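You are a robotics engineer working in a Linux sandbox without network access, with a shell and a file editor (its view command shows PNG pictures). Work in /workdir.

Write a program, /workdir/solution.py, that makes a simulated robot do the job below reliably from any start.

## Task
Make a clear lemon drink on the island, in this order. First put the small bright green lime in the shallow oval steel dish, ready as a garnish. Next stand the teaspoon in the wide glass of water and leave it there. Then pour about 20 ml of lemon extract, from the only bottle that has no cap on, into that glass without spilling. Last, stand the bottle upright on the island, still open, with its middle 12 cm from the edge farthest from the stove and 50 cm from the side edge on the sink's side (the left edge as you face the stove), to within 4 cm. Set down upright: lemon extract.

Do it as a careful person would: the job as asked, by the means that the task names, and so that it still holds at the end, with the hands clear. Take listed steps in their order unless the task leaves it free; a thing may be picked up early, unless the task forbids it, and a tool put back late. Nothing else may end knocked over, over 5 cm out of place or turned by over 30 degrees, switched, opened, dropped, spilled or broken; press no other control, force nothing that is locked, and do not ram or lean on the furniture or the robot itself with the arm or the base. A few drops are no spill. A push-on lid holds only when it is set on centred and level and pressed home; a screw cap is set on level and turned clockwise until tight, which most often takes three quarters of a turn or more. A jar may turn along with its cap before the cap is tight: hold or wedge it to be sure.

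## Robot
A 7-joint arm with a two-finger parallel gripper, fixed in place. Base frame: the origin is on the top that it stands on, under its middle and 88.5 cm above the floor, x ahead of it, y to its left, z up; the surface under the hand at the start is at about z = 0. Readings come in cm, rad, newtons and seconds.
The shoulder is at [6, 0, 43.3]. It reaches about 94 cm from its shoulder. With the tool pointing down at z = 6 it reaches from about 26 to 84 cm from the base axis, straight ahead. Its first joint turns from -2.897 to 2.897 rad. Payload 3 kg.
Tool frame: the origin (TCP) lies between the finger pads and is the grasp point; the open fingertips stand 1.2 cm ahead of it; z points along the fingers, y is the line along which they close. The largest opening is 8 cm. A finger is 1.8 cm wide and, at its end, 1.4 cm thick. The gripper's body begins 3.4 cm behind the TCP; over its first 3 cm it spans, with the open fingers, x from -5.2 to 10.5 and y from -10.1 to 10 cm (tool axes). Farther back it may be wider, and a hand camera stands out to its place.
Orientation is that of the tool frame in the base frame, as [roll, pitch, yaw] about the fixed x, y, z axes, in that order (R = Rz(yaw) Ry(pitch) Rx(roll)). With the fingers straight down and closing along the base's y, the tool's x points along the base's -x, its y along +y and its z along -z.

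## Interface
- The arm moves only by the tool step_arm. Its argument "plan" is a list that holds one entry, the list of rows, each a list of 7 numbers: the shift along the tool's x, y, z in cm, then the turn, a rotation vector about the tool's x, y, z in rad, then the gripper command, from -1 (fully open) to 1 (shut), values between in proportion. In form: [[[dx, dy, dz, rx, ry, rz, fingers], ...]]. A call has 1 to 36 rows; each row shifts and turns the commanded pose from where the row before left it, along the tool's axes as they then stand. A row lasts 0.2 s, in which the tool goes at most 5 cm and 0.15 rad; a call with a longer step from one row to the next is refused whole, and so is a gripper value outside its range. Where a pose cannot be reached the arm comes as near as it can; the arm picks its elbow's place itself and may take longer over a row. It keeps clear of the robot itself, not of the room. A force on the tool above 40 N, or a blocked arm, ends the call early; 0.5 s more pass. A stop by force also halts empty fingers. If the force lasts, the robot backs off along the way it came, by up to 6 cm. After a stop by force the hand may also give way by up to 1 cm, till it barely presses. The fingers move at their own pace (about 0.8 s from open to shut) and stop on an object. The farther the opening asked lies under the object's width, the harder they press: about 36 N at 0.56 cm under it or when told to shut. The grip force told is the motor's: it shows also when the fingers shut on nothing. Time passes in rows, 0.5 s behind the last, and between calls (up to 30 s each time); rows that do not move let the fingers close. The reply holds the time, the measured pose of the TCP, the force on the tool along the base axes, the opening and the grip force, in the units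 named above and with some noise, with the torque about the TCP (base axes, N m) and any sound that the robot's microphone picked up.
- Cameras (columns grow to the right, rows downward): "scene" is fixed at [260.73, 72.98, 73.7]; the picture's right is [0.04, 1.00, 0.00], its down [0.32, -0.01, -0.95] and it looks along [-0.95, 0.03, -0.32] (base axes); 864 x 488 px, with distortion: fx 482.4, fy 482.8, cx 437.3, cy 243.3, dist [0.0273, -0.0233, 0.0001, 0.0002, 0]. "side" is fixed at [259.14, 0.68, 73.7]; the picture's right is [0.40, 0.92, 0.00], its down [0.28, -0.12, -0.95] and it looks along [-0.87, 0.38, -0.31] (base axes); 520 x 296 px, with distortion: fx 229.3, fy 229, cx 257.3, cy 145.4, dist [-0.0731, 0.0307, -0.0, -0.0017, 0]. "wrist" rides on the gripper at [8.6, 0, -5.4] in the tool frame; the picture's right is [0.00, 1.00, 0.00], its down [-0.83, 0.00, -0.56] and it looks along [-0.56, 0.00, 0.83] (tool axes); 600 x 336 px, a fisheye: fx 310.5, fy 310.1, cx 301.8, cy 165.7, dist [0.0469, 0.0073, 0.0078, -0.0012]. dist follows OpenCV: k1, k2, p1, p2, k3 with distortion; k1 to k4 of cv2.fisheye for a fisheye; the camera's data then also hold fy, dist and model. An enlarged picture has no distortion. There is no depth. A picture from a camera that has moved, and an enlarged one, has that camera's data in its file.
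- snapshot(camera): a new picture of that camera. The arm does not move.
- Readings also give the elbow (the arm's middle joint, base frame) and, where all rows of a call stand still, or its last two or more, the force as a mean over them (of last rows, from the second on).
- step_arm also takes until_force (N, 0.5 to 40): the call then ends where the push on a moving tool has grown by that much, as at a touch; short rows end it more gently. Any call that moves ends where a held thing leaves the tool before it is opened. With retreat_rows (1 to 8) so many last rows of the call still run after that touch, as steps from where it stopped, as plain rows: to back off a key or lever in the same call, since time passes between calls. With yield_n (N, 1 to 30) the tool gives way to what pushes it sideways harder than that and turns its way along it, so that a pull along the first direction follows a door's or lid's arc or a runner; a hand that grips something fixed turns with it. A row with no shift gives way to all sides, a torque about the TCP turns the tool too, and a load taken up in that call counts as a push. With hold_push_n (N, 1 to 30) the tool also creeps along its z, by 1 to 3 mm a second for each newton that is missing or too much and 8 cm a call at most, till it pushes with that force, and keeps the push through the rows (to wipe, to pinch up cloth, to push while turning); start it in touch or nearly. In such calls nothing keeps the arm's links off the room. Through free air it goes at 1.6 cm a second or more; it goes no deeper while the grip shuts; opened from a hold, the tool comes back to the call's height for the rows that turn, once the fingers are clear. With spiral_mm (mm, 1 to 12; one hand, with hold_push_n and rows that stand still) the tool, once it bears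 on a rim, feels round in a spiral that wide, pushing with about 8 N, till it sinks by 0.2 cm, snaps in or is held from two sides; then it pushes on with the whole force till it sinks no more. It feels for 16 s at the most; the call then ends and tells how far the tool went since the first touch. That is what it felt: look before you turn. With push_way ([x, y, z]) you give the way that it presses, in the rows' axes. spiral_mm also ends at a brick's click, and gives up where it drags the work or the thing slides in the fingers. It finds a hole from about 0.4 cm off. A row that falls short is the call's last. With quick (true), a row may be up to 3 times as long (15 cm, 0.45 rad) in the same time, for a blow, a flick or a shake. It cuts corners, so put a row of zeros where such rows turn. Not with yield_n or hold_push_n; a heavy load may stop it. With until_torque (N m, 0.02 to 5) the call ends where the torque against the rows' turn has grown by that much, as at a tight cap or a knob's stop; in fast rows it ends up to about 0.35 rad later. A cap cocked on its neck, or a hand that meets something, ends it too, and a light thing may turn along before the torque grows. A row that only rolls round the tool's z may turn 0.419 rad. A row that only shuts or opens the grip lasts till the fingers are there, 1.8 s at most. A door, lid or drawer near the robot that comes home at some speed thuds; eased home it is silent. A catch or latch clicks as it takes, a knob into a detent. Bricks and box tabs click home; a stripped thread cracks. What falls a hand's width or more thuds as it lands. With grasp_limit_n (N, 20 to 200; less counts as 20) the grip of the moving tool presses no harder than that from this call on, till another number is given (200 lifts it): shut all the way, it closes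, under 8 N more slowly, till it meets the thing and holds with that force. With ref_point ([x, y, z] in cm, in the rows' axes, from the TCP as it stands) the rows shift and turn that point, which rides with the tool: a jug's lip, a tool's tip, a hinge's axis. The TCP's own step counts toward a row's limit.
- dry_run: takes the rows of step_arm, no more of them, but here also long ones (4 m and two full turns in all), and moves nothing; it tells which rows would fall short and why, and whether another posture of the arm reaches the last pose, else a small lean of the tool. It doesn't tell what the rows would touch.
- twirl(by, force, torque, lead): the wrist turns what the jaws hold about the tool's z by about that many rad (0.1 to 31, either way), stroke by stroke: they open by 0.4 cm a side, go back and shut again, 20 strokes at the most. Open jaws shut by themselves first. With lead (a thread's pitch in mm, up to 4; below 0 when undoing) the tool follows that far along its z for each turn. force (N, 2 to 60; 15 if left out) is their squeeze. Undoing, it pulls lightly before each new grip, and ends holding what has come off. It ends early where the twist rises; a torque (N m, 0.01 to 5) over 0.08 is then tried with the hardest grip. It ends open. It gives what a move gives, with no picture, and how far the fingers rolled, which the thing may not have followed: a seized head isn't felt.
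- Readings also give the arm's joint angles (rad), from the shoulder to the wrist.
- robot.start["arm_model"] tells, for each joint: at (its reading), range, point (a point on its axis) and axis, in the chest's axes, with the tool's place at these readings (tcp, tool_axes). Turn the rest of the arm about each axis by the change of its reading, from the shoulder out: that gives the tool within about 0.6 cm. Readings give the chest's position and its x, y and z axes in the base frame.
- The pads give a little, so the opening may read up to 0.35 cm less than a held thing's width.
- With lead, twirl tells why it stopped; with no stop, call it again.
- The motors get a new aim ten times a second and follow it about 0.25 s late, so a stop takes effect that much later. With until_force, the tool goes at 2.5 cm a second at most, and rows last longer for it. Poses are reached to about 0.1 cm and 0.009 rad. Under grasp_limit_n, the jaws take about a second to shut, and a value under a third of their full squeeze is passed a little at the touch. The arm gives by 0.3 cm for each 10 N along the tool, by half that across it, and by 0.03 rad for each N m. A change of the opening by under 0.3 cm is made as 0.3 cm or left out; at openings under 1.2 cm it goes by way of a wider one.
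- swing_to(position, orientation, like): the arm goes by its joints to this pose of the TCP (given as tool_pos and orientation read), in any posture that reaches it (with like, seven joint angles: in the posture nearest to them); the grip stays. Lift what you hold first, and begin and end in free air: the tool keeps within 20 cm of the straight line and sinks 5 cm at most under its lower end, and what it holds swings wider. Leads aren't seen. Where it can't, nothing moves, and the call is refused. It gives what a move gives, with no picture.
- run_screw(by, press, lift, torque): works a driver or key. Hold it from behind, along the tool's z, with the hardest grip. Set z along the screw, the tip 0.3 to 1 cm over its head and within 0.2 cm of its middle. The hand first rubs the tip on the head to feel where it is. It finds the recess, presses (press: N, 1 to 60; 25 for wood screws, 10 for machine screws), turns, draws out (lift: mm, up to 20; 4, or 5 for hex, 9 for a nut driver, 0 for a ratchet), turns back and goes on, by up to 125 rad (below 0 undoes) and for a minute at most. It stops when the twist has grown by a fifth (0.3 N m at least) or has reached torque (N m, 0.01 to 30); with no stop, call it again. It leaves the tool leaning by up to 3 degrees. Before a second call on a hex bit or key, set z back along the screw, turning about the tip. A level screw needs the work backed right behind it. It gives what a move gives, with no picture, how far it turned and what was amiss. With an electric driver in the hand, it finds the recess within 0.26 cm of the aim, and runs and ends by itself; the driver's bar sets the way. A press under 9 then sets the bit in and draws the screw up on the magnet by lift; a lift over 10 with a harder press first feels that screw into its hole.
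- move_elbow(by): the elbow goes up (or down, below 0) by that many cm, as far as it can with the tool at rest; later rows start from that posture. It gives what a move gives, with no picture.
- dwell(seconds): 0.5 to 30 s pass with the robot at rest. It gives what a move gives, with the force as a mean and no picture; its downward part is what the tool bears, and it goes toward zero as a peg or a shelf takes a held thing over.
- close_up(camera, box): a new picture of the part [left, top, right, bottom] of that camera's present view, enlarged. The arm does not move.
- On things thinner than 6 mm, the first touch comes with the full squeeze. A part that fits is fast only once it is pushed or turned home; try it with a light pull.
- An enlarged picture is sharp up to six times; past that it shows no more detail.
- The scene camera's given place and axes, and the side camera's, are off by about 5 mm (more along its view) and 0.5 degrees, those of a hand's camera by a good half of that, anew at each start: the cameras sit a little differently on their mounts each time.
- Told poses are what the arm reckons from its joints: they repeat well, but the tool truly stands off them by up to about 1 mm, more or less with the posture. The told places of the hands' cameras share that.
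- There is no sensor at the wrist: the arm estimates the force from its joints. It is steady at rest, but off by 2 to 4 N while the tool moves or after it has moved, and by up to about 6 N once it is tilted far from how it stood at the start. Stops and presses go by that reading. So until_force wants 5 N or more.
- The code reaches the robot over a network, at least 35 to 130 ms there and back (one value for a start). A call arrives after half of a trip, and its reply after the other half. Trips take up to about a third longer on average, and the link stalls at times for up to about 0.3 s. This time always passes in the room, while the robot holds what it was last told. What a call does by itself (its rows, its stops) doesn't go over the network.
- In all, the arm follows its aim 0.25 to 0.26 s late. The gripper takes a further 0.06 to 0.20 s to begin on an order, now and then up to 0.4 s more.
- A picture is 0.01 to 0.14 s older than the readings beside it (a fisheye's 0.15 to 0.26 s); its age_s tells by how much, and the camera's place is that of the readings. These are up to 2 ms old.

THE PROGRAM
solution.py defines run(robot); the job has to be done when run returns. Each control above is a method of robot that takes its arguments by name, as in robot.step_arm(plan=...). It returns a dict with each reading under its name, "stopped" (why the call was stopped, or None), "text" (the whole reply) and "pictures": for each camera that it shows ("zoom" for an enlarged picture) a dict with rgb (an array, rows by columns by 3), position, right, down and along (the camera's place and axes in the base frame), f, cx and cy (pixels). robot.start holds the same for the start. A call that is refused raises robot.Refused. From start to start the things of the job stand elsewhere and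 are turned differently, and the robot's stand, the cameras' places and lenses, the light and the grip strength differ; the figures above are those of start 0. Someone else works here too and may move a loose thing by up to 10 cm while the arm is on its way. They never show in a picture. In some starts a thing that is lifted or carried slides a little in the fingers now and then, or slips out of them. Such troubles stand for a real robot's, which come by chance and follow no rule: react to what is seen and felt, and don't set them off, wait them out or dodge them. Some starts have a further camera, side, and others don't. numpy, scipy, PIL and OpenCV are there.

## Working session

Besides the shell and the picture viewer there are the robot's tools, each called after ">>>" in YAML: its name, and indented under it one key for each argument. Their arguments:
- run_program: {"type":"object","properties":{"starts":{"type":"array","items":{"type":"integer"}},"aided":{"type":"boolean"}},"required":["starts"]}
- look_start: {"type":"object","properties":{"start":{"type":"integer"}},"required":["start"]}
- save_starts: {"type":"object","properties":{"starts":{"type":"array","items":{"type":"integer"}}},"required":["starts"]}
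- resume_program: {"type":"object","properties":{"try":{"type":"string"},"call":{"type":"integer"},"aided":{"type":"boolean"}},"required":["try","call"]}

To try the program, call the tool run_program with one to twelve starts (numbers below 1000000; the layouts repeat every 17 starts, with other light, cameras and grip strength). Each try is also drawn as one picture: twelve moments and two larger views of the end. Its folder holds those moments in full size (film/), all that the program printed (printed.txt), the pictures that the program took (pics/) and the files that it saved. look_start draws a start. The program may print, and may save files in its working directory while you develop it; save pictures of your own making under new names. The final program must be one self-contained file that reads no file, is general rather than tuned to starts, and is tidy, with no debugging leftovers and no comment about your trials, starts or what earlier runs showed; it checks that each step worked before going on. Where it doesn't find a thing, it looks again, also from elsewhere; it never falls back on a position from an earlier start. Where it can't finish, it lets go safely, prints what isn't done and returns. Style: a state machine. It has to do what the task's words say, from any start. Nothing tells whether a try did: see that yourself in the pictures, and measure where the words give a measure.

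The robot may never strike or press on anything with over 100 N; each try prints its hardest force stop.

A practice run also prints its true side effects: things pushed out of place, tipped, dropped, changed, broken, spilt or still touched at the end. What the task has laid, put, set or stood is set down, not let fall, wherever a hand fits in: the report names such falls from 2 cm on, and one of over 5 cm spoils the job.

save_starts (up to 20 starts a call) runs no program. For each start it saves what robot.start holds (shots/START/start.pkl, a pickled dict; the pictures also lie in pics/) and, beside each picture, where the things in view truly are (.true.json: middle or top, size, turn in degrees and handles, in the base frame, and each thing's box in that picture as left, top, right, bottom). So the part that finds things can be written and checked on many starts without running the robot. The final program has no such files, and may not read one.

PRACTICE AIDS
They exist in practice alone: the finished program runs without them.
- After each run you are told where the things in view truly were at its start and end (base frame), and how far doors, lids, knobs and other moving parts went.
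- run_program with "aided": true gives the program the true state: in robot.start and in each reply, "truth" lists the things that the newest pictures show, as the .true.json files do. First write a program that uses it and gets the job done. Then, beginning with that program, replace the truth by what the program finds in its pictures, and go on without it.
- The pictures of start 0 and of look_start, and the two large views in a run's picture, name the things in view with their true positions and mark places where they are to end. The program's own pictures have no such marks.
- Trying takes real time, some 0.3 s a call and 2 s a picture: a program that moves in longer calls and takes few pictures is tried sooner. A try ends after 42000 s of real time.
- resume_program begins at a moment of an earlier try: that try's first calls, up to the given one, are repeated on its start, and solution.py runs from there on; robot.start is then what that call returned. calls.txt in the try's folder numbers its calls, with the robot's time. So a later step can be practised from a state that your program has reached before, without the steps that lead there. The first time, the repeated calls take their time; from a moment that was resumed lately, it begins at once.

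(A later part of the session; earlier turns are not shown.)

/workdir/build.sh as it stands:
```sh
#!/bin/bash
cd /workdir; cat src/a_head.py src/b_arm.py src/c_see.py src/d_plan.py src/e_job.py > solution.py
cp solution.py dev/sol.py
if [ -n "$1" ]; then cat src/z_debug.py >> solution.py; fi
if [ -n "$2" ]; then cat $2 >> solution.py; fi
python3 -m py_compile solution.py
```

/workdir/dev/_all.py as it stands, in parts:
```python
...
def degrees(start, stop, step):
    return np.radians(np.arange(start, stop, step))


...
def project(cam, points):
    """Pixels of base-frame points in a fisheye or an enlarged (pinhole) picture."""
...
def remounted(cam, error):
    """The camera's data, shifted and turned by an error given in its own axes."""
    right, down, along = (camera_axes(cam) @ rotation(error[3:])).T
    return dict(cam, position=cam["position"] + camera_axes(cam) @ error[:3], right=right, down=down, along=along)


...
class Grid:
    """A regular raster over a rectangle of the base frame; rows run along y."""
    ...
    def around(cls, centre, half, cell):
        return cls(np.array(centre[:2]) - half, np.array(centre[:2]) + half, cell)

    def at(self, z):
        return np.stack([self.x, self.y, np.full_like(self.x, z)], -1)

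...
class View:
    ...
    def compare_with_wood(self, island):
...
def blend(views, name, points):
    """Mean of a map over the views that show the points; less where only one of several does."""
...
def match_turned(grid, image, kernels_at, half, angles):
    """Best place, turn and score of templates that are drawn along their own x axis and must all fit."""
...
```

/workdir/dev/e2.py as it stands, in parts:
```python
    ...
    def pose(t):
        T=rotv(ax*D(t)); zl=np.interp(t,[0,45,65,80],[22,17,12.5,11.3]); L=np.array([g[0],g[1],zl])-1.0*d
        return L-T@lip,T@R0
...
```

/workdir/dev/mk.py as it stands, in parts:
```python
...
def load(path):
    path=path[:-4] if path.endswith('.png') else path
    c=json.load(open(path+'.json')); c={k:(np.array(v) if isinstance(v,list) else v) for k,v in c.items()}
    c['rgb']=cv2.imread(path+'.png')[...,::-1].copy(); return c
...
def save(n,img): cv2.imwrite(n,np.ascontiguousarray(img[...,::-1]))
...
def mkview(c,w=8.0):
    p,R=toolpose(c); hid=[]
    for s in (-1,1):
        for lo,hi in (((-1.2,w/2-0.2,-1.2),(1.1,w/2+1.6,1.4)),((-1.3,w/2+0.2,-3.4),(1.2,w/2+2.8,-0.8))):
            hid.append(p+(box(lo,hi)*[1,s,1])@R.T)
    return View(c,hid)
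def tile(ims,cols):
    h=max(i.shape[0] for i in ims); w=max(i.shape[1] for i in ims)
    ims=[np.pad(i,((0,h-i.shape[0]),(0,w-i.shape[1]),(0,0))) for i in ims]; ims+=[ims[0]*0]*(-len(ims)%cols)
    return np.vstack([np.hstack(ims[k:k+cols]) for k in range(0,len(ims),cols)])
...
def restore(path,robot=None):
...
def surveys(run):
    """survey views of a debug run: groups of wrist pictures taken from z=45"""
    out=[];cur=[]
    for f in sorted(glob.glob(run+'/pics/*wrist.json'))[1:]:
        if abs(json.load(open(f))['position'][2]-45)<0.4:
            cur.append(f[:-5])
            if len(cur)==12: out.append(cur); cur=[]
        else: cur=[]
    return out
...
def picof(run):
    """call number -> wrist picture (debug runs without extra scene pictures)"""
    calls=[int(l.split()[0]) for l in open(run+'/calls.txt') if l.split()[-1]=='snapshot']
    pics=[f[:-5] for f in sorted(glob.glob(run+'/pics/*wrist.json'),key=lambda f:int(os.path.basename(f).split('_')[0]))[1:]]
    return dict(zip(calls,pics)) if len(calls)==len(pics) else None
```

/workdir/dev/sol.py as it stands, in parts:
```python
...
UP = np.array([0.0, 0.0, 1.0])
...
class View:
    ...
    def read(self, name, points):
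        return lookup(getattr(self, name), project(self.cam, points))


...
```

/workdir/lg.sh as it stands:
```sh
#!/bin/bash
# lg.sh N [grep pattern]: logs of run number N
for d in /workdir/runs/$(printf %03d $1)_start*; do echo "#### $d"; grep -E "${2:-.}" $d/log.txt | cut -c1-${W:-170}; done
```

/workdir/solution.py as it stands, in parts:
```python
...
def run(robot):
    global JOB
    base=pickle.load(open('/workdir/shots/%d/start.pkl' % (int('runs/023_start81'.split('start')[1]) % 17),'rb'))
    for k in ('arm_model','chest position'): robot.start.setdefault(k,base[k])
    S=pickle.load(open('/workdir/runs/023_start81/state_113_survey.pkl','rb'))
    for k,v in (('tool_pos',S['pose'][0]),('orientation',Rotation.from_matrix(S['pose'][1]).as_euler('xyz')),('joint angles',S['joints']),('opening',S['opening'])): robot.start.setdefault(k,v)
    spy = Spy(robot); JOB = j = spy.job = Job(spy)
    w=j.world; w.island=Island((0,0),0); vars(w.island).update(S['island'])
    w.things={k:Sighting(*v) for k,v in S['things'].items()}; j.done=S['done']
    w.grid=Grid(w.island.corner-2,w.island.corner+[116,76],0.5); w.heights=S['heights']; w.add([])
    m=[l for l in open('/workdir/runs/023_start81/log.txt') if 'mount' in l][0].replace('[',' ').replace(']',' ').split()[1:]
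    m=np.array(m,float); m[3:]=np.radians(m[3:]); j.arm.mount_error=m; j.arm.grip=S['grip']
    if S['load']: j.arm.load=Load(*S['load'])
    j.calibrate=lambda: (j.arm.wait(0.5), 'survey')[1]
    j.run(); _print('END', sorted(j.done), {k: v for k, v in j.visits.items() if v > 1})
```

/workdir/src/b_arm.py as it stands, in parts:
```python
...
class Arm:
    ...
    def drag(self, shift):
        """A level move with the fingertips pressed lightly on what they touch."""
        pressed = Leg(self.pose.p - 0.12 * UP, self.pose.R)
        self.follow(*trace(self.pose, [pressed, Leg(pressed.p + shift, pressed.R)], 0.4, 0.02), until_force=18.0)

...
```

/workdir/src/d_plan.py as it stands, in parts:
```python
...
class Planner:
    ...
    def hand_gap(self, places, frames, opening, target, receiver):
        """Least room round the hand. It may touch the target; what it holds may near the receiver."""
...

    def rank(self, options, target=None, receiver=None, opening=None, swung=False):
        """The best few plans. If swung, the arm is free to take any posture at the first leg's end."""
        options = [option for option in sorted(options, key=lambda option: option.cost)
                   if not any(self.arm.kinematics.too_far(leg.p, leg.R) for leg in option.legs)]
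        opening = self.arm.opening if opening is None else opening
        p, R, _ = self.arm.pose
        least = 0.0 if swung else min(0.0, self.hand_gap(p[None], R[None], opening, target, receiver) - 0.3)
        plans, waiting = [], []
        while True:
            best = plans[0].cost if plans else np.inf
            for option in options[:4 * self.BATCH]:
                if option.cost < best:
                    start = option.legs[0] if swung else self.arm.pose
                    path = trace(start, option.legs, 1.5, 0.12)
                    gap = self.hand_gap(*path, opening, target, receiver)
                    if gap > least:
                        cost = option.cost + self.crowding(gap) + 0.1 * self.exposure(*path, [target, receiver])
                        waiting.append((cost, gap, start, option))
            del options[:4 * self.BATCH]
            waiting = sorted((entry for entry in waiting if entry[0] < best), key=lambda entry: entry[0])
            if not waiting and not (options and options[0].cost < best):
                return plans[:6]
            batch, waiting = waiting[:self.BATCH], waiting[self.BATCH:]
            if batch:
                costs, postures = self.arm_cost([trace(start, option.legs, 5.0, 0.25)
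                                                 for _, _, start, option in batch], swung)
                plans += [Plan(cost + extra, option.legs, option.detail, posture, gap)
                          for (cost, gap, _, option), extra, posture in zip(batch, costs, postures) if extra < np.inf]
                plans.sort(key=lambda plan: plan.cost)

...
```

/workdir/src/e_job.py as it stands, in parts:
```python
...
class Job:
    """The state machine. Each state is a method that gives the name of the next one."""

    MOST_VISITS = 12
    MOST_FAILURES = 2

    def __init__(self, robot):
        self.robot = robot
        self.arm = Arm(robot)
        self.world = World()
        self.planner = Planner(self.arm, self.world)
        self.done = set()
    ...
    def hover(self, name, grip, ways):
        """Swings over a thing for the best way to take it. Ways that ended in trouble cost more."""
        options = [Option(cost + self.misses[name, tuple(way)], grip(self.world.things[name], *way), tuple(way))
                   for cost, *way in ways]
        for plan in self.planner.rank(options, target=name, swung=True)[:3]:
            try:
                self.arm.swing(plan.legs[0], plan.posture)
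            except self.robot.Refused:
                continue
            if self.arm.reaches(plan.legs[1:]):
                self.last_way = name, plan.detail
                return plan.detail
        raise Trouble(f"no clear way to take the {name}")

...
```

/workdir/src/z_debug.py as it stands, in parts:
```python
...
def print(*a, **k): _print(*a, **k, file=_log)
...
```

View /tmp/a.png

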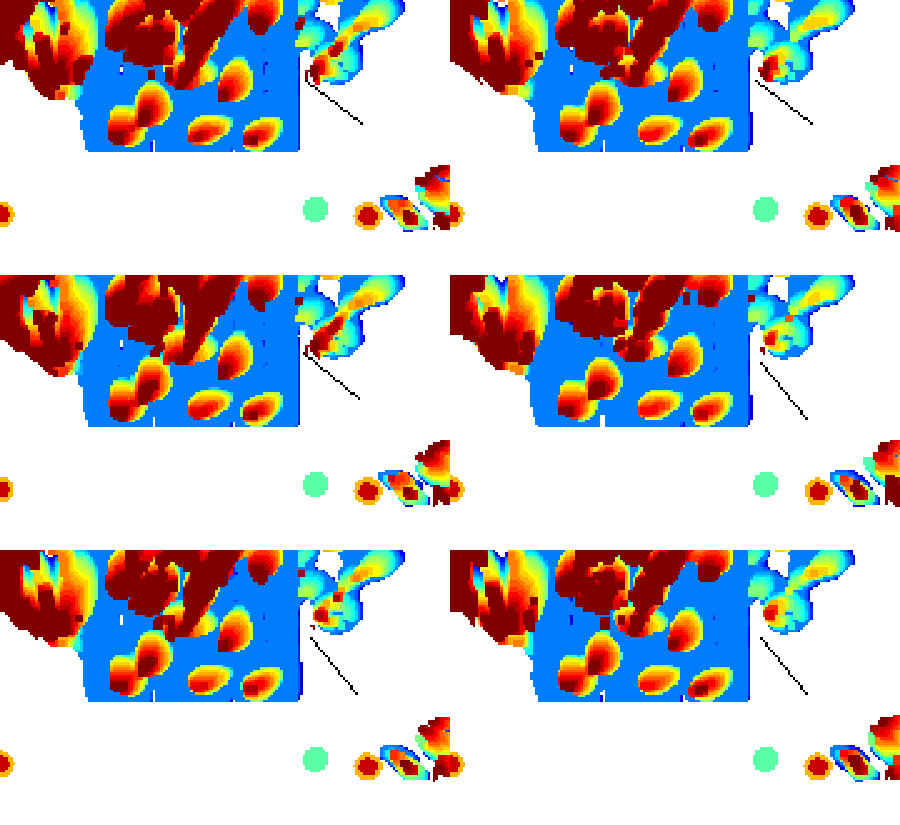

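```bash
cd /workdir && cat src/c_see.py
```

```text
# ---------------------------------------------------------------- seeing

def project(cam, points):
    """Pixels of base-frame points in a fisheye or an enlarged (pinhole) picture."""
    d = np.asarray(points, float) - cam["position"]
    x, y, z = d @ cam["right"], d @ cam["down"], d @ cam["along"]
    if cam.get("model") == "fisheye":
        r = np.hypot(x, y) + 1e-9
        t = np.arctan2(r, z)
        k, t2 = cam["dist"], np.minimum(t * t, 2.0)
        scale = t * (1 + t2 * (k[0] + t2 * (k[1] + t2 * (k[2] + t2 * k[3])))) / r
    else:
        scale = 1 / np.maximum(z, 1e-3)
    return np.stack([cam["cx"] + cam["f"] * x * scale,
                     cam["cy"] + cam.get("fy", cam["f"]) * y * scale], -1)


def pixel_rays(cam):
    """Base-frame direction of every pixel of a fisheye picture."""
    height, width = cam["rgb"].shape[:2]
    x, y = np.meshgrid((np.arange(width) - cam["cx"]) / cam["f"],
                       (np.arange(height) - cam["cy"]) / cam["fy"])
    r = np.hypot(x, y) + 1e-9
    t = np.linspace(0, 1.4, 200)
    k = cam["dist"]
    t = np.interp(r, t * (1 + k[0] * t**2 + k[1] * t**4 + k[2] * t**6 + k[3] * t**8), t)
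    side = np.sin(t) / r
    return np.stack([x * side, y * side, np.cos(t)], -1) @ camera_axes(cam).T


def camera_axes(cam):
    return np.column_stack([cam["right"], cam["down"], cam["along"]])


def remounted(cam, error):
    """The camera's data, shifted and turned by an error given in its own axes."""
    right, down, along = (camera_axes(cam) @ rotation(error[3:])).T
    return dict(cam, position=cam["position"] + camera_axes(cam) @ error[:3], right=right, down=down, along=along)


def lookup(image, pixels):
    """Bilinear samples of an image; zero outside it."""
    flat = np.asarray(pixels, np.float32).reshape(-1, 2)
    padded = np.pad(flat, ((0, -len(flat) % 1024), (0, 0))).reshape(-1, 1024, 2)
    values = cv2.remap(image, padded, None, cv2.INTER_LINEAR)
    return values.reshape(-1)[:len(flat)].reshape(np.shape(pixels)[:-1])


def blur(image, sigma):
    return cv2.GaussianBlur(np.asarray(image, np.float32), (0, 0), sigma)


def ramp(values, low, high):
    return np.clip((values - low) / (high - low), 0, 1).astype(np.float32)


class Grid:
    """A regular raster over a rectangle of the base frame; rows run along y."""

    def __init__(self, low, high, cell):
        self.low, self.cell = np.array(low, float), cell
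        self.x, self.y = np.meshgrid(np.arange(low[0], high[0], cell),
                                     np.arange(low[1], high[1], cell))
        self.free = np.ones(self.x.shape, bool)

    @classmethod
    def around(cls, centre, half, cell):
        return cls(np.array(centre[:2]) - half, np.array(centre[:2]) + half, cell)

    def at(self, z):
        return np.stack([self.x, self.y, np.full_like(self.x, z)], -1)

    def near(self, xy, radius):
        return np.hypot(self.x - xy[0], self.y - xy[1]) < radius

    def kernel_axes(self, half):
        n = int(half / self.cell) + 1
        return np.meshgrid(np.arange(-n, n + 1) * self.cell, np.arange(-n, n + 1) * self.cell)

    def peak(self, score):
        i = np.unravel_index(np.argmax(np.where(self.free, score, -1)), score.shape)
        return np.array([self.x[i], self.y[i]]), float(score[i])


class Island:
    """The corner between the edge farthest from the stove and the edge on the sink's side."""

    def __init__(self, corner, turn):
        self.corner = np.array(corner, float)
        self.axes = np.array([[math.cos(turn), math.sin(turn)], [-math.sin(turn), math.cos(turn)]])

    def place(self, from_side, from_far):
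        return self.corner + np.array([from_side, from_far]) @ self.axes

    def inset(self, points):
        """How far points lie inside the two edges."""
        return ((np.asarray(points)[..., :2] - self.corner) @ self.axes.T).min(-1)


class View:
    """A wrist picture, with maps of what in it differs from the bare wooden top."""

    def __init__(self, cam, hidden):
        self.cam = cam
        self.edges = None
        logs = np.log(blur(cam["rgb"], 0.7) + 4)
        self.light = logs[..., 1].copy()
        self.red = logs[..., 0] - logs[..., 1]
        self.yellow = logs[..., 1] - logs[..., 2]
        self.clear = np.ones(self.light.shape, np.float32)
        for points in hidden:
            outline = cv2.convexHull(np.round(project(cam, points)).astype(np.int32))
            cv2.fillConvexPoly(self.clear, outline, 0)
        self.clear = cv2.erode(self.clear, np.ones((9, 9), np.uint8), borderValue=0)

    def compare_with_wood(self, island):
        rays = pixel_rays(self.cam)
        origin = self.cam["position"]
        reach = origin[2] / np.maximum(-rays[..., 2], 1e-3)
        inset = island.inset(origin + rays * reach[..., None])
        on_top = (self.clear > 0) & (inset > 0.7) & (reach < 90)
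        wood = on_top & (self.red > 0) & (self.yellow > 0.12) & (self.yellow < 0.6)
        if wood.sum() < 500:
            wood = self.clear > 0
        wood &= self.light >= np.percentile(self.light[wood], 45)
        self.wood_light = np.median(self.light[wood])
        self.redder = self.red - np.median(self.red[wood])
        self.yellower = self.yellow - np.median(self.yellow[wood])
        self.tint = np.hypot((blur(self.redder, 0.8) - 0.25 * blur(self.yellower, 0.8)) / 0.05,
                             blur(self.yellower, 0.8) / 0.15)
        wood = on_top & (self.tint < 0.8)
        wood &= self.light > np.percentile(self.light[self.clear > 0], 90) - 0.75
        spread = 2.0 * self.cam["f"] / origin[2]
        for slack in (0.03, 0.06, 0.09, None):
            level = sum(weight * blur(self.light * wood, spread * k) for k, weight in ((1, 1), (3, 0.02)))
            level /= sum(weight * blur(wood, spread * k) for k, weight in ((1, 1), (3, 0.02))) + 1e-6
            if slack:
                wood = on_top & (self.tint < 0.8) & (self.light > level - slack) & (level > 1)
        level = np.where(level > 1, level, self.wood_light)
        unlike_wood = ramp(np.abs(level - self.light), 0.1, 0.3)
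        unlike_floor = ramp(self.light - level, -0.75, -0.55)
        unlike = np.minimum(np.where(inset > -0.8, unlike_wood, 1), np.where(inset < 0.8, unlike_floor, 1))
        self.stuff = np.maximum(unlike, np.where(inset > 0, ramp(self.tint, 0.8, 1.6), ramp(self.tint, 1.4, 2.2)))
        self.board = ramp(self.redder, 0.03, 0.08) * ramp(self.redder, 0.28, 0.2) * ramp(self.yellower, 0.15, 0.05)
        self.green = ramp(-self.redder, 0.14, 0.24) * ramp(self.yellower, 0.15, 0.35)
        self.grey = ramp(-self.yellower, 0.07, 0.17) * ramp(-self.redder, -0.02, 0.03)
        self.steel_or_not = np.maximum(self.grey, ramp(level - self.light, 0.4, 0.7)) - 0.5
        return self

    def read(self, name, points):
        return lookup(getattr(self, name), project(self.cam, points))


def find_mount_error(views):
    """The camera's error on its mount that makes the rays to the same spots in different views meet."""
    sift, matcher = cv2.SIFT_create(1500, contrastThreshold=0.01), cv2.BFMatcher()
    spots, pairs = [], []
    for view in views:
        keys, marks = sift.detectAndCompute(cv2.cvtColor(view.cam["rgb"], cv2.COLOR_RGB2GRAY), np.uint8(view.clear))
        if len(keys) > 1:
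            axes, pixels = camera_axes(view.cam), cv2.KeyPoint_convert(keys) - 0.25
            parts = np.float32(np.moveaxis(pixel_rays(view.cam) @ axes, 2, 0))
            rays = np.stack([lookup(np.ascontiguousarray(part), pixels) for part in parts], 1)
            spots.append((marks, [np.column_stack([axes, view.cam["position"], ray]) for ray in rays]))
    for (marks, rays), (other_marks, other_rays) in itertools.combinations(spots, 2):
        for best, second in matcher.knnMatch(marks, other_marks, k=2):
            if best.distance < 0.75 * second.distance:
                pairs.append((rays[best.queryIdx], other_rays[best.trainIdx]))
    axes, places, rays = np.split(np.reshape(pairs, (-1, 2, 3, 5)), [3, 4], -1)

    def misses(error):
        """By what angle each pair of rays misses, and at what height."""
        (p, q), (a, b) = (np.moveaxis(part[..., 0], 1, 0) for part in (
            places + axes @ error[:3, None], axes @ rotation(error[3:]) @ rays))
        ranges = np.linalg.solve(np.stack([a, -b, np.cross(a, b)], -1), (q - p)[..., None])[..., 0].T
        return ranges[2] * np.linalg.norm(np.cross(a, b), axis=1) / np.hypot(*ranges[:2]), p[:, 2] + ranges[0] * a[:, 2]

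    error = np.zeros(6)
    angles, heights = misses(error)
    likely = (np.abs(angles) < 0.06) & (heights > -3) & (heights < TALLEST + 3)
    if likely.sum() < 60:
        raise Trouble("too little shows to check the camera's mount by")
    usual = np.repeat([0.5, 0.007], 3)
    for slack in (0.013, 0.005, 0.002):
        error = least_squares(lambda e: np.append(misses(e)[0][likely], 0.001 * e / usual), error,
                              x_scale=usual, loss="cauchy", f_scale=slack).x
    return error


def blend(views, name, points):
    """Mean of a map over the views that show the points; less where only one of several does."""
    total = weight = 0
    for view in views:
        pixels = project(view.cam, points)
        seen = lookup(view.clear, pixels)
        total = total + seen * lookup(getattr(view, name), pixels)
        weight = weight + seen
    return (total / np.maximum(weight, min(2, len(views)))).astype(np.float32)


def correlate(image, kernel):
    return cv2.filter2D(np.asarray(image, np.float32), -1, np.asarray(kernel, np.float32),
                        borderType=cv2.BORDER_CONSTANT)


def contrast_kernel(inside, outside):
    return inside / inside.sum() - outside / outside.sum()


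def match_turned(grid, image, kernels_at, half, angles):
    """Best place, turn and score of templates that are drawn along their own x axis and must all fit."""
    x, y = grid.kernel_axes(half)
    best = (None, 0.0, -np.inf)
    for angle in angles:
        c, s = math.cos(angle), math.sin(angle)
        kernels = kernels_at(c * x + s * y, c * y - s * x)
        xy, score = grid.peak(np.min([correlate(image, kernel) for kernel in kernels], 0))
        if score > best[2]:
            best = (xy, float(angle), score)
    return best


def find_island(views):
    """Fits the two edges where bright wood gives way to the floor."""
    def edge(points, inward):
        total = weight = 0
        for view in views:
            inner, outer = points + 0.35 * inward, points - 0.35 * inward
            beyond = points - 2.0 * inward
            seen = view.read("clear", inner) * view.read("clear", beyond) > 0.99
            drop = np.minimum(view.read("light", inner) - view.read("light", outer),
                              view.read("light", inner) - view.read("light", beyond))
            wooden = view.read("yellow", inner) > 0.12
            total = total + (np.clip(drop, 0, 0.8) * seen * wooden).sum(-1)
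            weight = weight + seen.sum(-1)
        return total / (weight + 10)

    def line(offsets, along, run, inward):
        return offsets[:, None, None] * inward + along[None, :, None] * run

    best = (0, None)
    for turn in degrees(-4, 4.1, 0.5):
        run, inward = rotation([0, 0, turn]).T[:2]
        offsets = np.arange(-100, -30, 0.2)
        scores = edge(line(offsets, np.arange(-5, 60, 1.0), run, inward), inward)
        if scores.max() > best[0]:
            best = (scores.max(), (turn, offsets[scores.argmax()]))
    if best[0] < 0.25:
        return None
    turn, far = best[1]
    run, inward = rotation([0, 0, turn]).T[:2]
    offsets = np.arange(-45, 0, 0.2)
    scores = edge(line(offsets, far + np.arange(2, 28, 0.5), inward, run), run)
    if scores.max() < 0.25:
        return None
    return Island((offsets[scores.argmax()] * run + far * inward)[:2], turn)


Sighting = namedtuple("Sighting", "xy angle score")


def lime_kernels(x, y):
    r = np.hypot(x / LIME_AXES[0], y / LIME_AXES[1])
    return [contrast_kernel(ramp(r, 1.05, 0.9), (r > 1.05) & (r < 1.5))]


def find_lime(views, grid):
    green = blend(views, "green", grid.at(LIME_HEIGHT / 2))
    return Sighting(*match_turned(grid, green, lime_kernels, 4.5, degrees(0, 180, 15)))


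def dish_kernels(x, y):
    r = np.hypot(x / DISH_AXES[0], y / DISH_AXES[1])
    return [contrast_kernel((r < 1) & (r > 0.55), (r > 1.02) & (r < 1.3))]


def find_dish(views, grid):
    """Grey steel, or the lime that covers it."""
    steel = np.maximum(*(blend(views, name, grid.at(DISH_HEIGHT - 0.3)) for name in ("grey", "green")))
    return Sighting(*match_turned(grid, steel, dish_kernels, 9, degrees(0, 180, 10)))


def spoon_kernels(x, y):
    """The bowl and the handle against what lies to their left, and against what lies to their right."""
    bowl = (np.hypot((x - 4.8) / 2.25, y / 1.4) - 1) * 1.5
    handle = np.hypot(x - np.clip(x, -6.6, 3), y) - 0.35
    gap = np.minimum(bowl, handle)
    beside = [(gap > 0.35) & (gap < 1.5) & (side * y >= 0) for side in (-1, 1)]
    return [contrast_kernel(ramp(bowl, 0.1, -0.1), strip & (x > 2)) / 2
            + contrast_kernel(ramp(handle, 0.1, -0.1) * (x < 2), strip & (x <= 2)) / 2 for strip in beside]


def find_spoon(views, grid):
    """The angle points from the handle to the bowl."""
    steel = blend(views, "steel_or_not", grid.at(0.7))
    _, angle, _ = match_turned(grid, steel, spoon_kernels, 9, degrees(0, 360, 5))
    return Sighting(*match_turned(grid, steel, spoon_kernels, 9, angle + degrees(-4, 5, 1)))


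def ring_evidence(view, grid, z, radius):
    """How well edges in the view follow a level circle round each cell, and how much of it shows."""
    points = grid.at(z)
    seen = cv2.erode(view.read("clear", points), np.ones((5, 5), np.uint8)) > 0.99
    energy = strength = 0
    for name, gain in (("light", 1.0), ("yellow", 1.5)):
        dy, dx = np.gradient(blur(view.read(name, points), 0.7) * gain, grid.cell)
        energy = energy + (dx + 1j * dy) ** 2
        strength = strength + dx * dx + dy * dy
    energy = energy * seen / (strength + 0.3 ** 2)
    x, y = grid.kernel_axes(radius + 0.6)
    ring = np.exp(-0.5 * ((np.hypot(x, y) - radius) / 0.18) ** 2)
    ring /= ring.sum()
    double = 2 * np.arctan2(y, x)
    fit = correlate(energy.real, ring * np.cos(double)) + correlate(energy.imag, ring * np.sin(double))
    return fit, correlate(seen, ring)


def find_glass(views, grid, radius=GLASS_RADIUS, height=GLASS_HEIGHT):
    """A round rim with nothing coloured inside it."""
    fits, shown = zip(*(ring_evidence(view, grid, height - 0.1, radius - 0.12) for view in views))
    score = sum(fits) / np.maximum(sum(shown), 0.7 if len(views) == 1 else 1.5)
    disc = np.hypot(*grid.kernel_axes(radius)) < radius - 0.4
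    hue = correlate(ramp(blend(views, "tint", grid.at(height)), 1.5, 2.5), disc / disc.sum())
    xy, score = grid.peak(score * (1 - hue))
    return Sighting(xy, 0.0, score)


def edge_evidence(view, curves):
    """How well edges in the view run along curves (..., points, 3), and how much of them shows."""
    if view.edges is None:
        energy = strength = 0
        for image in (view.light, 1.5 * view.yellow):
            dy, dx = np.gradient(blur(image, 1.2))
            energy = energy + (dx + 1j * dy) ** 2
            strength = strength + dx * dx + dy * dy
        energy = energy / (strength + 0.018 ** 2)
        view.edges = [blur(part, 1.0) for part in (energy.real, energy.imag)]
    pixels = project(view.cam, curves)
    along = np.gradient(pixels, axis=-2)
    double = 2 * np.arctan2(along[..., 1], along[..., 0])
    seen = lookup(view.clear, pixels)
    fit = -lookup(view.edges[0], pixels) * np.cos(double) - lookup(view.edges[1], pixels) * np.sin(double)
    return (fit * seen).mean(-1), seen.mean(-1)


def bottle_evidence(view, places):
    """How well an upright bottle at each place (..., 3) fits the edges in a view, and how much of it shows."""
    away = places - view.cam["position"]
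    distance = np.linalg.norm(away[..., :2], axis=-1, keepdims=True)
    toward = np.arctan2(-away[..., 1], -away[..., 0])[..., None]

    def curve(radius, z, angle):
        radius, z, angle = np.broadcast_arrays(radius, z, toward + angle)
        return places[..., None, :] + np.stack([radius * np.cos(angle), radius * np.sin(angle), z], -1)

    flank = np.arccos(np.minimum(BOTTLE_RADIUS / np.maximum(distance, 1e-3), 1))
    aslant = min(1.0, float(distance.mean()) / 10)
    walls = ((1.0, BOTTLE_RADIUS - 0.05, np.linspace(0.6, BOTTLE_SHOULDER, 12)),
             (0.3, NECK_RADIUS - 0.08, np.linspace(NECK_START, BOTTLE_HEIGHT, 4)))
    parts = [(weight * aslant, curve(radius, z, side * flank)) for side in (-1, 1) for weight, radius, z in walls]
    parts += [(0.4, curve(BOTTLE_RADIUS, z, np.linspace(-1.1, 1.1, 9))) for z in (0.3, *LABEL)]
    parts.append((0.5, curve(NECK_RADIUS - 0.1, BOTTLE_HEIGHT, degrees(0, 360, 30))))
    return sum(weight * np.array(edge_evidence(view, points)) for weight, points in parts) / sum(w for w, _ in parts)


def find_bottle_outline(views, xy, half=3.0):
    """The best fit of a bottle's outline near xy."""
    for half, cell in ((half, 0.25), (0.3, 0.06)):
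        grid = Grid.around(xy, half, cell)
        fit, shown = sum(bottle_evidence(view, grid.at(0.0)) for view in views)
        xy, score = grid.peak(fit / np.maximum(shown, 0.7 if len(views) == 1 else 2.0))
    return Sighting(xy, 0.0, score)


def bottle_outlines(views, grid):
    """The fit of a bottle's outline to each thing of about a bottle's width."""
    r = np.hypot(*grid.kernel_axes(4.0))
    body = np.mean([blend(views, "stuff", grid.at(z)) for z in (1.5, 3.0, 4.5)], 0)
    blobs = correlate(body, contrast_kernel(ramp(r, 2.45, 2.25), (r > 2.7) & (r < 3.9)))
    for _ in range(14):
        xy, _ = grid.peak(blobs)
        blobs[grid.near(xy, 4.0)] = -1
        yield find_bottle_outline(views, xy, 2.0)


def find_bottle(views, grid):
    """Of all that has a bottle's outline, the one whose top is as see-through as it is without a cap."""
    found = []
    for seen in bottle_outlines(views, grid):
        top = circle(seen.xy, [0.4, 0.9], BOTTLE_HEIGHT, degrees(0, 360, 45))
        cap = ramp(blend(views, "tint", top), 1.0, 2.0).mean()
        cap = max(cap, ramp(blend(views, "tint", top * [1, 1, 0.15]), 1.6, 2.6).mean())
        found.append(seen._replace(score=seen.score * (1 - cap)))
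    return max(found, key=lambda seen: seen.score)


def handle_line(xy, angle, lean, along):
    """Points of a spoon that leans on the glass's rim towards the angle, counted from the rim."""
    rest = point(xy, GLASS_HEIGHT) + (GLASS_RADIUS - 0.4) * bearing(angle)
    return rest + np.asarray(along)[:, None] * (math.sin(lean) * bearing(angle) + math.cos(lean) * UP)


def find_standing_spoon(views, xy):
    """The handle that sticks out of the glass; the angle is the way it leans."""
    best = Sighting(xy, 0.0, -np.inf)
    for angle, lean in itertools.product(degrees(0, 360, 2), degrees(22, 40, 4)):
        line = handle_line(xy, angle, lean, np.linspace(0.6, 3.2, 10))
        aside = 0.95 * bearing(angle + math.pi / 2)
        on, left, right = blend(views, "stuff", np.array([line, line + aside, line - aside]))
        score = float(np.mean(on - (left + right) / 2))
        if score > best.score:
            best = Sighting(xy, angle, score)
    return best


# Each thing's finder, and the least score at which it counts as seen.
FINDERS = {"lime": (find_lime, 0.45), "dish": (find_dish, 0.35), "spoon": (find_spoon, 0.48),
           "glass": (find_glass, 0.14), "bottle": (find_bottle, 0.28)}
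HANDLE_SHOWS = 0.42


def find_things(views, grid):
    """All five things. The harder ones are sought only where the easier ones are not."""
    things = {}

    def seek(name):
        finder, least = FINDERS[name]
        things[name] = finder(views, grid)
        if things[name].score < least:
            raise Trouble(f"the {name} does not show")

    for names in (("lime", "dish", "glass"), ("bottle",)):
        for name in names:
            seek(name)
        for name in names:
            grid.free &= ~grid.near(things[name].xy, 5.0)
    handle = find_standing_spoon(views, things["glass"].xy)
    if handle.score > HANDLE_SHOWS:
        things["standing spoon"] = handle
    else:
        seek("spoon")
    return things


def water_radius(z):
    return 3.0 + 0.07 * z


def water_between(low, high):
    return math.pi * water_radius((low + high) / 2) ** 2 * (high - low)


def hue_across(view, middles, radii, profile, sigma):
    """How well the hue across level circles follows a profile of (offset, weight)."""
    hue = blur(2 * view.red + view.yellow, sigma)
    total, seen = 0, True
    for offset, weight in profile:
        ring = circle(middles.T[:2, :, None], radii + offset, middles[:, 2], degrees(0, 360, 2))
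        pixels = project(view.cam, ring)
        total, seen = total + weight * lookup(hue, pixels), seen & (lookup(view.clear, pixels) > 0.99)
    return (np.clip(total, -0.1, 0.4) * seen).sum(-1) / np.maximum(seen.sum(-1), 90)


def find_water(view, xy, error=0.0):
    """From close above: the middle of the water's surface, in a view that overstates heights by the error."""
    middle = point(xy, 6.7 + error)
    for half, cell, width in ((1.5, 0.15, 0.14), (0.24, 0.04, 0.05), (0.06, 0.01, 0.04), (0.016, 0.004, 0.04)):
        middles = middle + lattice(*[np.arange(-half, half + cell / 2, cell)] * 3)
        radii = water_radius(middles[:, 2] - error)
        scores = hue_across(view, middles, radii, ((-width, -1), (width, 1)), 25 * width)
        middle = middles[scores.argmax()]
    if scores.max() < 0.08 or np.linalg.norm(middle[:2] - xy) > 1.0:
        raise Trouble("the water does not show below the bottle")
    return middle - error * UP


def height_error(view, xy):
    """By how much the view overstates the height of the glass's rim."""
    errors = np.arange(-1.3, 1.3, 0.01)
    middles = point(xy, GLASS_HEIGHT - 0.1) + errors[:, None] * UP
    profile = ((-0.17, 0.5), (-0.06, -0.5), (0.06, -0.5), (0.17, 0.5))
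    scores = hue_across(view, middles, np.array(GLASS_RADIUS - 0.115), profile, 1.5)
    if scores.max() < 0.05:
        raise Trouble("the glass's rim does not show")
    return errors[scores.argmax()]


def outline_fit(view, frame, curves, shifts):
    """How well curves, given in a frame, fit the edges in the view at each shift."""
    fit, shown = np.mean([edge_evidence(view, frame.p + (curve + shifts[:, None]) @ frame.R.T)
                          for curve in curves], 0)
    return fit / np.maximum(shown, 0.5)


def glass_stands_at(view, xy):
    """From close beside it: whether the glass's rim and flanks are at xy."""
    away = view.cam["position"][:2] - xy
    heights = np.linspace(3.0, GLASS_HEIGHT - 0.3, 20)
    radii = water_radius(heights) + 0.22
    curves = [circle((0, 0), GLASS_RADIUS - 0.1, GLASS_HEIGHT - 0.1, degrees(0, 360, 10))]
    for side in (-1, 1):
        angles = math.atan2(away[1], away[0]) + side * np.arccos(np.minimum(radii / np.linalg.norm(away), 1))
        curves.append(np.column_stack([radii * np.cos(angles), radii * np.sin(angles), heights]))
    shifts = lattice(*[np.arange(-1.2, 1.21, 0.08)] * 2, np.arange(-0.75, 0.76, 0.15))
    return outline_fit(view, Leg(point(xy, 0), np.eye(3)), curves, shifts).max() > 0.45


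def has_slid(view, name, frame):
    """Whether the held spoon or bottle clearly shows elsewhere than in the frame where it was taken."""
    angles = degrees(0, 360, 12)
    if name == "spoon":
        x, y = np.cos(angles), np.sin(angles)
        curves, least, margin = [np.column_stack([4.75 + 2.25 * x, 1.42 * y, 1.15 - 0.2 * x])], 0.42, 0.2
    else:
        curves, least, margin = [circle((0, 0), radius - wall, z, angles) for wall in (0, 0.21) for radius, z in (
            (NECK_RADIUS, BOTTLE_HEIGHT), (NECK_RADIUS, NECK_START), (BOTTLE_RADIUS, BOTTLE_SHOULDER - 0.07))], 0, 0.05
    shifts = lattice(np.arange(-1.0, 1.21, 0.05), np.arange(-0.6, 0.61, 0.05), np.arange(-3.5, 1.11, 0.15))
    scores = outline_fit(view, frame, curves, shifts)
    in_place = scores[shifts[:, 2] > (-1.5 if name == "spoon" else -0.9)].max()
    return in_place < max(least, scores.max() - margin)


def same_grip(before, after):
    """Whether the edges of the held thing, which the views mask out, lie alike in both."""
    slopes = [np.array(np.gradient(blur(view.light, 1.5))) * (1 - view.clear) for view in (before, after)]
    a, b = (slope / (np.hypot(*slope) + 0.01) for slope in slopes)
    return np.sum(a * b) > 0.45 * np.linalg.norm(a) * np.linalg.norm(b)


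def height_map(views, grid, known):
    """Tops of the other things on the island, from their outlines. Known ones are left out."""
    masks = []
    for view in views:
        mask = view.clear.copy()
        for x, y, radius, top in known:
            shell = circle((x, y), radius + 0.5, [0.0, top], degrees(0, 360, 30)).reshape(-1, 3)
            if ((shell - view.cam["position"]) @ view.cam["along"]).min() > 0:
                cv2.fillConvexPoly(mask, cv2.convexHull(np.round(project(view.cam, shell)).astype(np.int32)), 0)
        masks.append(mask)
    heights = np.zeros(grid.x.shape, np.float32)
    feet = np.zeros(grid.x.shape, bool)
    for z in np.arange(0.75, TALLEST, 0.5):
        least, count = np.ones_like(heights), 0
        for view, mask in zip(views, masks):
            pixels = project(view.cam, grid.at(z))
            seen = lookup(mask, pixels) > 0.99
            solid = lookup(view.stuff, pixels) * (1 - (z > 3.0) * lookup(view.board, pixels))
            least = np.where(seen, np.minimum(least, solid), least)
            count = count + seen
        layer = np.uint8(blur(least * (count >= 2), 0.7) > 0.5)
        layer = cv2.morphologyEx(layer, cv2.MORPH_OPEN, np.ones((3, 3), np.uint8)) > 0
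        heights[layer] = z + 0.25
        feet |= layer & (z < 4.5)
    return heights * ndimage.binary_dilation(feet, iterations=3)


def flatten_caps(heights, cell):
    """Outlines seen from above overstate low things: a patch as small as a loose cap gets a cap's height."""
    labels, count = ndimage.label(heights)
    small = np.bincount(labels.ravel()) * cell ** 2 < 14
    low = ndimage.maximum(heights, labels, np.arange(count + 1)) < 9.5
    return np.where((small & low)[labels], np.minimum(heights, CAP_HEIGHT), heights)
```

```bash
cd /workdir && python3 - <<'E'
import re
def sub(f,a,b):
    s=open(f).read(); assert s.count(a)==1,(f,a,s.count(a)); open(f,'w').write(s.replace(a,b))
sub('src/d_plan.py','def rank(self, options, target=None, receiver=None, opening=None, swung=False):\n        """The best few plans. If swung, the arm is free to take any posture at the first leg\'s end."""',
 'def rank(self, options, target=None, receiver=None, opening=None, swung=False, leeway=0.0):\n        """The best few plans. If swung, the arm is free to take any posture at the first leg\'s end.\n\n        The map overstates things; the leeway is how far the hand may, at a high cost, cut into it.\n        """')
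sub('src/d_plan.py','least = 0.0 if swung else min(0.0, self.hand_gap(','least = -leeway if swung else min(0.0, self.hand_gap(')
sub('src/e_job.py','self.planner.rank(options, target=name, swung=True)[:3]:','self.planner.rank(options, target=name, swung=True, leeway=0.3 * min(self.failures, 3))[:3]:')
sub('src/e_job.py','MOST_VISITS = 12','MOST_VISITS = 20')
sub('src/b_arm.py','self.pose.p - 0.12 * UP','self.pose.p - 0.22 * UP')
E
./res.sh runs/023_start81 state_113_survey.pkl survey
```

```text
(no output)
```

>>> resume_program:
  try: "023_start81"
  call: 113
  aided: true

```text
start 81: the program ran to its end; ended at 1304 s after 895 calls; force stops 0; side effects: none; picture: runs/027_start81/film.png
truly, at the start (base frame, cm): lime middle [15.8, -60.7, 2.3], turned 96.0 degrees; steel spoon rest middle [54.5, -65.1, 0.9], turned 128.0 degrees; teaspoon middle [78.8, -32.5, 0.7], turned -32.0 degrees; glass top [29.4, -67.2, 0.9], turned 86.0 degrees; two-tier wire stand middle [164.2, 146.5, 18.1], turned 0.0 degrees; lemon extract bottle middle [7.7, -72.7, 5.4], turned -119.0 degrees; tasting glass middle [29.4, -67.2, 4.6], turned 86.0 degrees; island top top [48.1, -27.5, 0.0], turned 0.0 degrees; avocado middle [42.6, -9.5, 6.4], turned 0.0 degrees; avocado middle [41.1, -24.0, 6.0], turned 0.0 degrees; avocado middle [50.6, -10.5, 6.2], turned 0.0 degrees; avocado middle [48.5, -17.1, 5.3], turned 0.0 degrees; orange middle [35.8, -6.2, 6.0], turned 0.0 degrees; avocado middle [35.7, -28.3, 5.7], turned 0.0 degrees; avocado middle [57.7, -19.4, 6.0], turned 0.0 degrees; orange middle [54.4, -4.1, 6.0], turned 0.0 degrees
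truly, at the end (base frame, cm): lime middle [55.5, -66.0, 2.8], turned 126.0 degrees; steel spoon rest middle [54.5, -65.1, 0.9], turned 128.0 degrees; teaspoon middle [75.5, -28.2, 1.9], turned -33.0 degrees; glass top [29.4, -67.2, 0.9], turned 86.0 degrees; two-tier wire stand middle [164.2, 146.5, 18.1], turned 0.0 degrees; lemon extract bottle middle [7.7, -72.7, 5.4], turned -119.0 degrees; tasting glass middle [29.4, -67.2, 4.6], turned 86.0 degrees; island top top [48.1, -27.5, 0.0], turned 0.0 degrees; avocado middle [35.7, -28.3, 5.7], turned 0.0 degrees; vanilla extract bottle cap middle [10.5, -46.2, 10.3], turned -3.0 degrees; avocado middle [41.1, -24.0, 6.0], turned 0.0 degrees; mint extract bottle cap middle [2.5, -47.0, 10.3], turned 6.0 degrees; vanilla extract bottle middle [10.5, -46.2, 5.4], turned -3.0 degrees; avocado middle [52.2, -29.0, 5.6], turned 0.0 degrees; banana bunch middle [21.8, -11.5, 5.0], turned 0.0 degrees; avocado middle [48.5, -17.1, 5.3], turned 0.0 degrees
END [0] {'survey': 21, 'pick_spoon': 2, 'clear_hand': 19}
```

```bash
cd /workdir; W=190 ./lg.sh 27 | grep -v 'split tomato' | head -70
```

```text
#### /workdir/runs/027_start81
== survey call 1 t=166.6
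   corner [-12.4 -76. ] cpu 19 
   lime [ 55.4 -66.2] a135 s0.78 err [-0.1 -0.2] 9
   dish [ 54.4 -65. ] a130 s0.74 err [-0.1  0.1] 2
   glass [ 29.2 -67. ] a0 s0.40 err [-0.2  0.2] 0
   bottle [  7.65 -72.68] a0 s0.43 err [-0.05  0.02] 0
   spoon [ 77.2 -23.4] a322 s0.69 err [ 0.  -0.2] 1
== pick_spoon call 45 t=214.0
   plan of 1304 cpu 0.6: cost 43.54 gap 0.2 head 42 pitch 48 z 9 twist 0 legs 5 detail [ 269.   80.   48.  -89. -332.]
   sight #50 spoon [ 77.04 -23.2 ] a321 s0.84 err [-0.16  0.  ] 0 shift 0.36
   sight #53 spoon [ 77.   -23.24] a321 s0.86 err [-0.2  -0.04] 0 shift 0.06
   feel short 0.08 at [ 80.62 -26.3    3.29]
   feel short 0.41 at [ 80.6  -26.33   2.15]
== survey call 58 t=259.7
      [TRUTH t=280.7 spoon: [77.2, -23.2, 0.7] -> [75.6, -29.0, 0.7] yaw -39.0 tilt 18]
   corner [-12.4 -76. ] cpu 16 
   lime [ 55.4 -66.2] a135 s0.79 err [-0.1 -0.2] 9
   dish [ 54.4 -65. ] a130 s0.73 err [-0.1  0.1] 2
   glass [ 29.2 -67. ] a0 s0.40 err [-0.2  0.2] 0
   bottle [  7.65 -72.73] a0 s0.46 err [-0.05 -0.03] 0
   spoon [ 75.4 -29. ] a321 s0.60 err [-0.2  0. ] 0
== pick_spoon call 102 t=306.9
   plan of 1304 cpu 0.3: cost 14.59 gap 0.9 head 141 pitch 80 z 11 twist 0 legs 4 detail [-57. 180.  80.]
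   sight #107 spoon [ 75.6  -29.04] a320 s0.76 err [-0.   -0.04] -1 shift 0.31
   sight #110 spoon [ 75.68 -29.08] a320 s0.76 err [ 0.08 -0.08] -1 shift 0.09
   feel short 0.07 at [ 74.36 -28.04   2.49]
   feel short 0.44 at [ 74.41 -28.06   1.37]
      [call 118 step_arm stopped: stopped in row 5: the held thing left the tool; the commanded pose is now the measured one at [74.38, -28.05, 5.4] F [1.1, 0.5, -0.6]]
pick_spoon: the spoon slipped out of the fingers
== clear_hand call 118 t=349.1
== survey call 120 t=351.5
      [TRUTH t=370.7 spoon: [75.6, -29.0, 0.7] -> [75.5, -28.2, 1.9] yaw -33.0 tilt 19]
survey: the spoon does not show
== clear_hand call 164 t=396.0
== survey call 164 t=396.0
survey: the spoon does not show
== clear_hand call 207 t=451.1
== survey call 207 t=451.1
survey: the spoon does not show
== clear_hand call 250 t=505.9
== survey call 250 t=505.9
survey: the spoon does not show
== clear_hand call 293 t=559.2
== survey call 293 t=559.2
survey: the spoon does not show
== clear_hand call 336 t=613.7
== survey call 336 t=613.7
survey: the spoon does not show
== clear_hand call 379 t=666.6
== survey call 379 t=666.6
survey: the spoon does not show
== clear_hand call 422 t=723.1
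== survey call 422 t=723.1
survey: the spoon does not show
== clear_hand call 465 t=774.1
== survey call 465 t=774.1
survey: the spoon does not show
== clear_hand call 508 t=824.0
== survey call 508 t=824.0
survey: the spoon does not show
== clear_hand call 551 t=875.8
== survey call 551 t=875.8
survey: the spoon does not show
== clear_hand call 594 t=926.7
== survey call 594 t=926.7
survey: the spoon does not show
== clear_hand call 637 t=978.5
== survey call 637 t=978.5
survey: the spoon does not show
```

View /workdir/runs/027_start81/film.png

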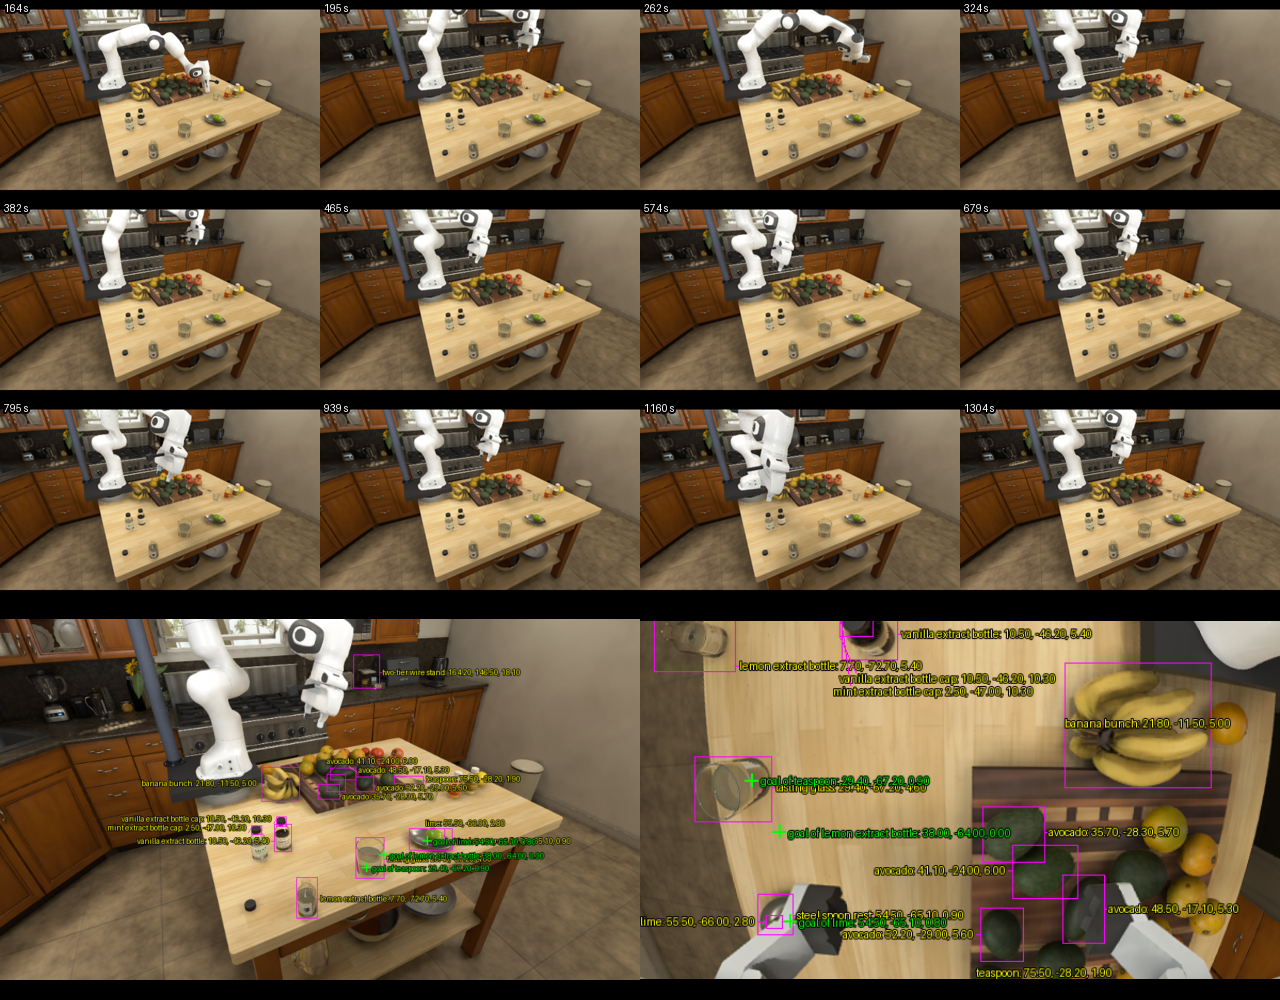

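```bash
cd /workdir && cat > t56.py <<'E'
import sys; sys.path.insert(0,'dev')
from mk import *
import _all
run='runs/027_start81'
j=restore(run+'/state_164_survey.pkl')
m=np.array([l for l in open('runs/023_start81/log.txt') if 'mount' in l][0].replace('[',' ').replace(']',' ').split()[1:],float); m[3:]=np.radians(m[3:])
po=picof(run); print(po is not None)
pics=[f[:-5] for f in sorted(glob.glob(run+'/pics/*wrist.json'),key=lambda f:int(os.path.basename(f).split('_')[0]))]
print(len(pics))
V=[]
for f in pics[-14:]:
    c=load(f); v=mkview(c); v.cam=remounted(c,m); V.append(v.compare_with_wood(j.world.island))
pickle.dump((V,j.world.island),open('/tmp/V.pkl','wb'))
g=Grid.around((75.5,-28.2),14,0.2)
ims=[]
for v in V:
    if v.read('clear',np.array([[75.5,-28.2,1.9]]))[0]>0.5:
        u=project(v.cam,[75.5,-28.2,1.9]).astype(int); im=np.pad(v.cam['rgb'],((70,70),(70,70),(0,0)))[u[1]:u[1]+140,u[0]:u[0]+140]
        ims.append(cv2.resize(im,None,fx=2,fy=2))
for z in (0.7,1.5,2.3):
    st=blend(V,'steel_or_not',g.at(z)); print(z,match_turned(g,st,spoon_kernels,9,degrees(0,360,5)))
    ims.append(cv2.resize(np.dstack([np.uint8((st+.5)*255)]*3),None,fx=2,fy=2)[::-1])
save('/tmp/a.png',tile(ims,4))
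E
python3 t56.py
```

```text
False
284
0.7 (array([ 67.7, -27.2]), 4.974188368183839, 0.3230603039264679)
1.5 (array([ 74.9, -27.8]), 5.672320068981571, 0.3590993285179138)
2.3 (array([ 74.7, -28. ]), 5.672320068981571, 0.362317830324173)
```

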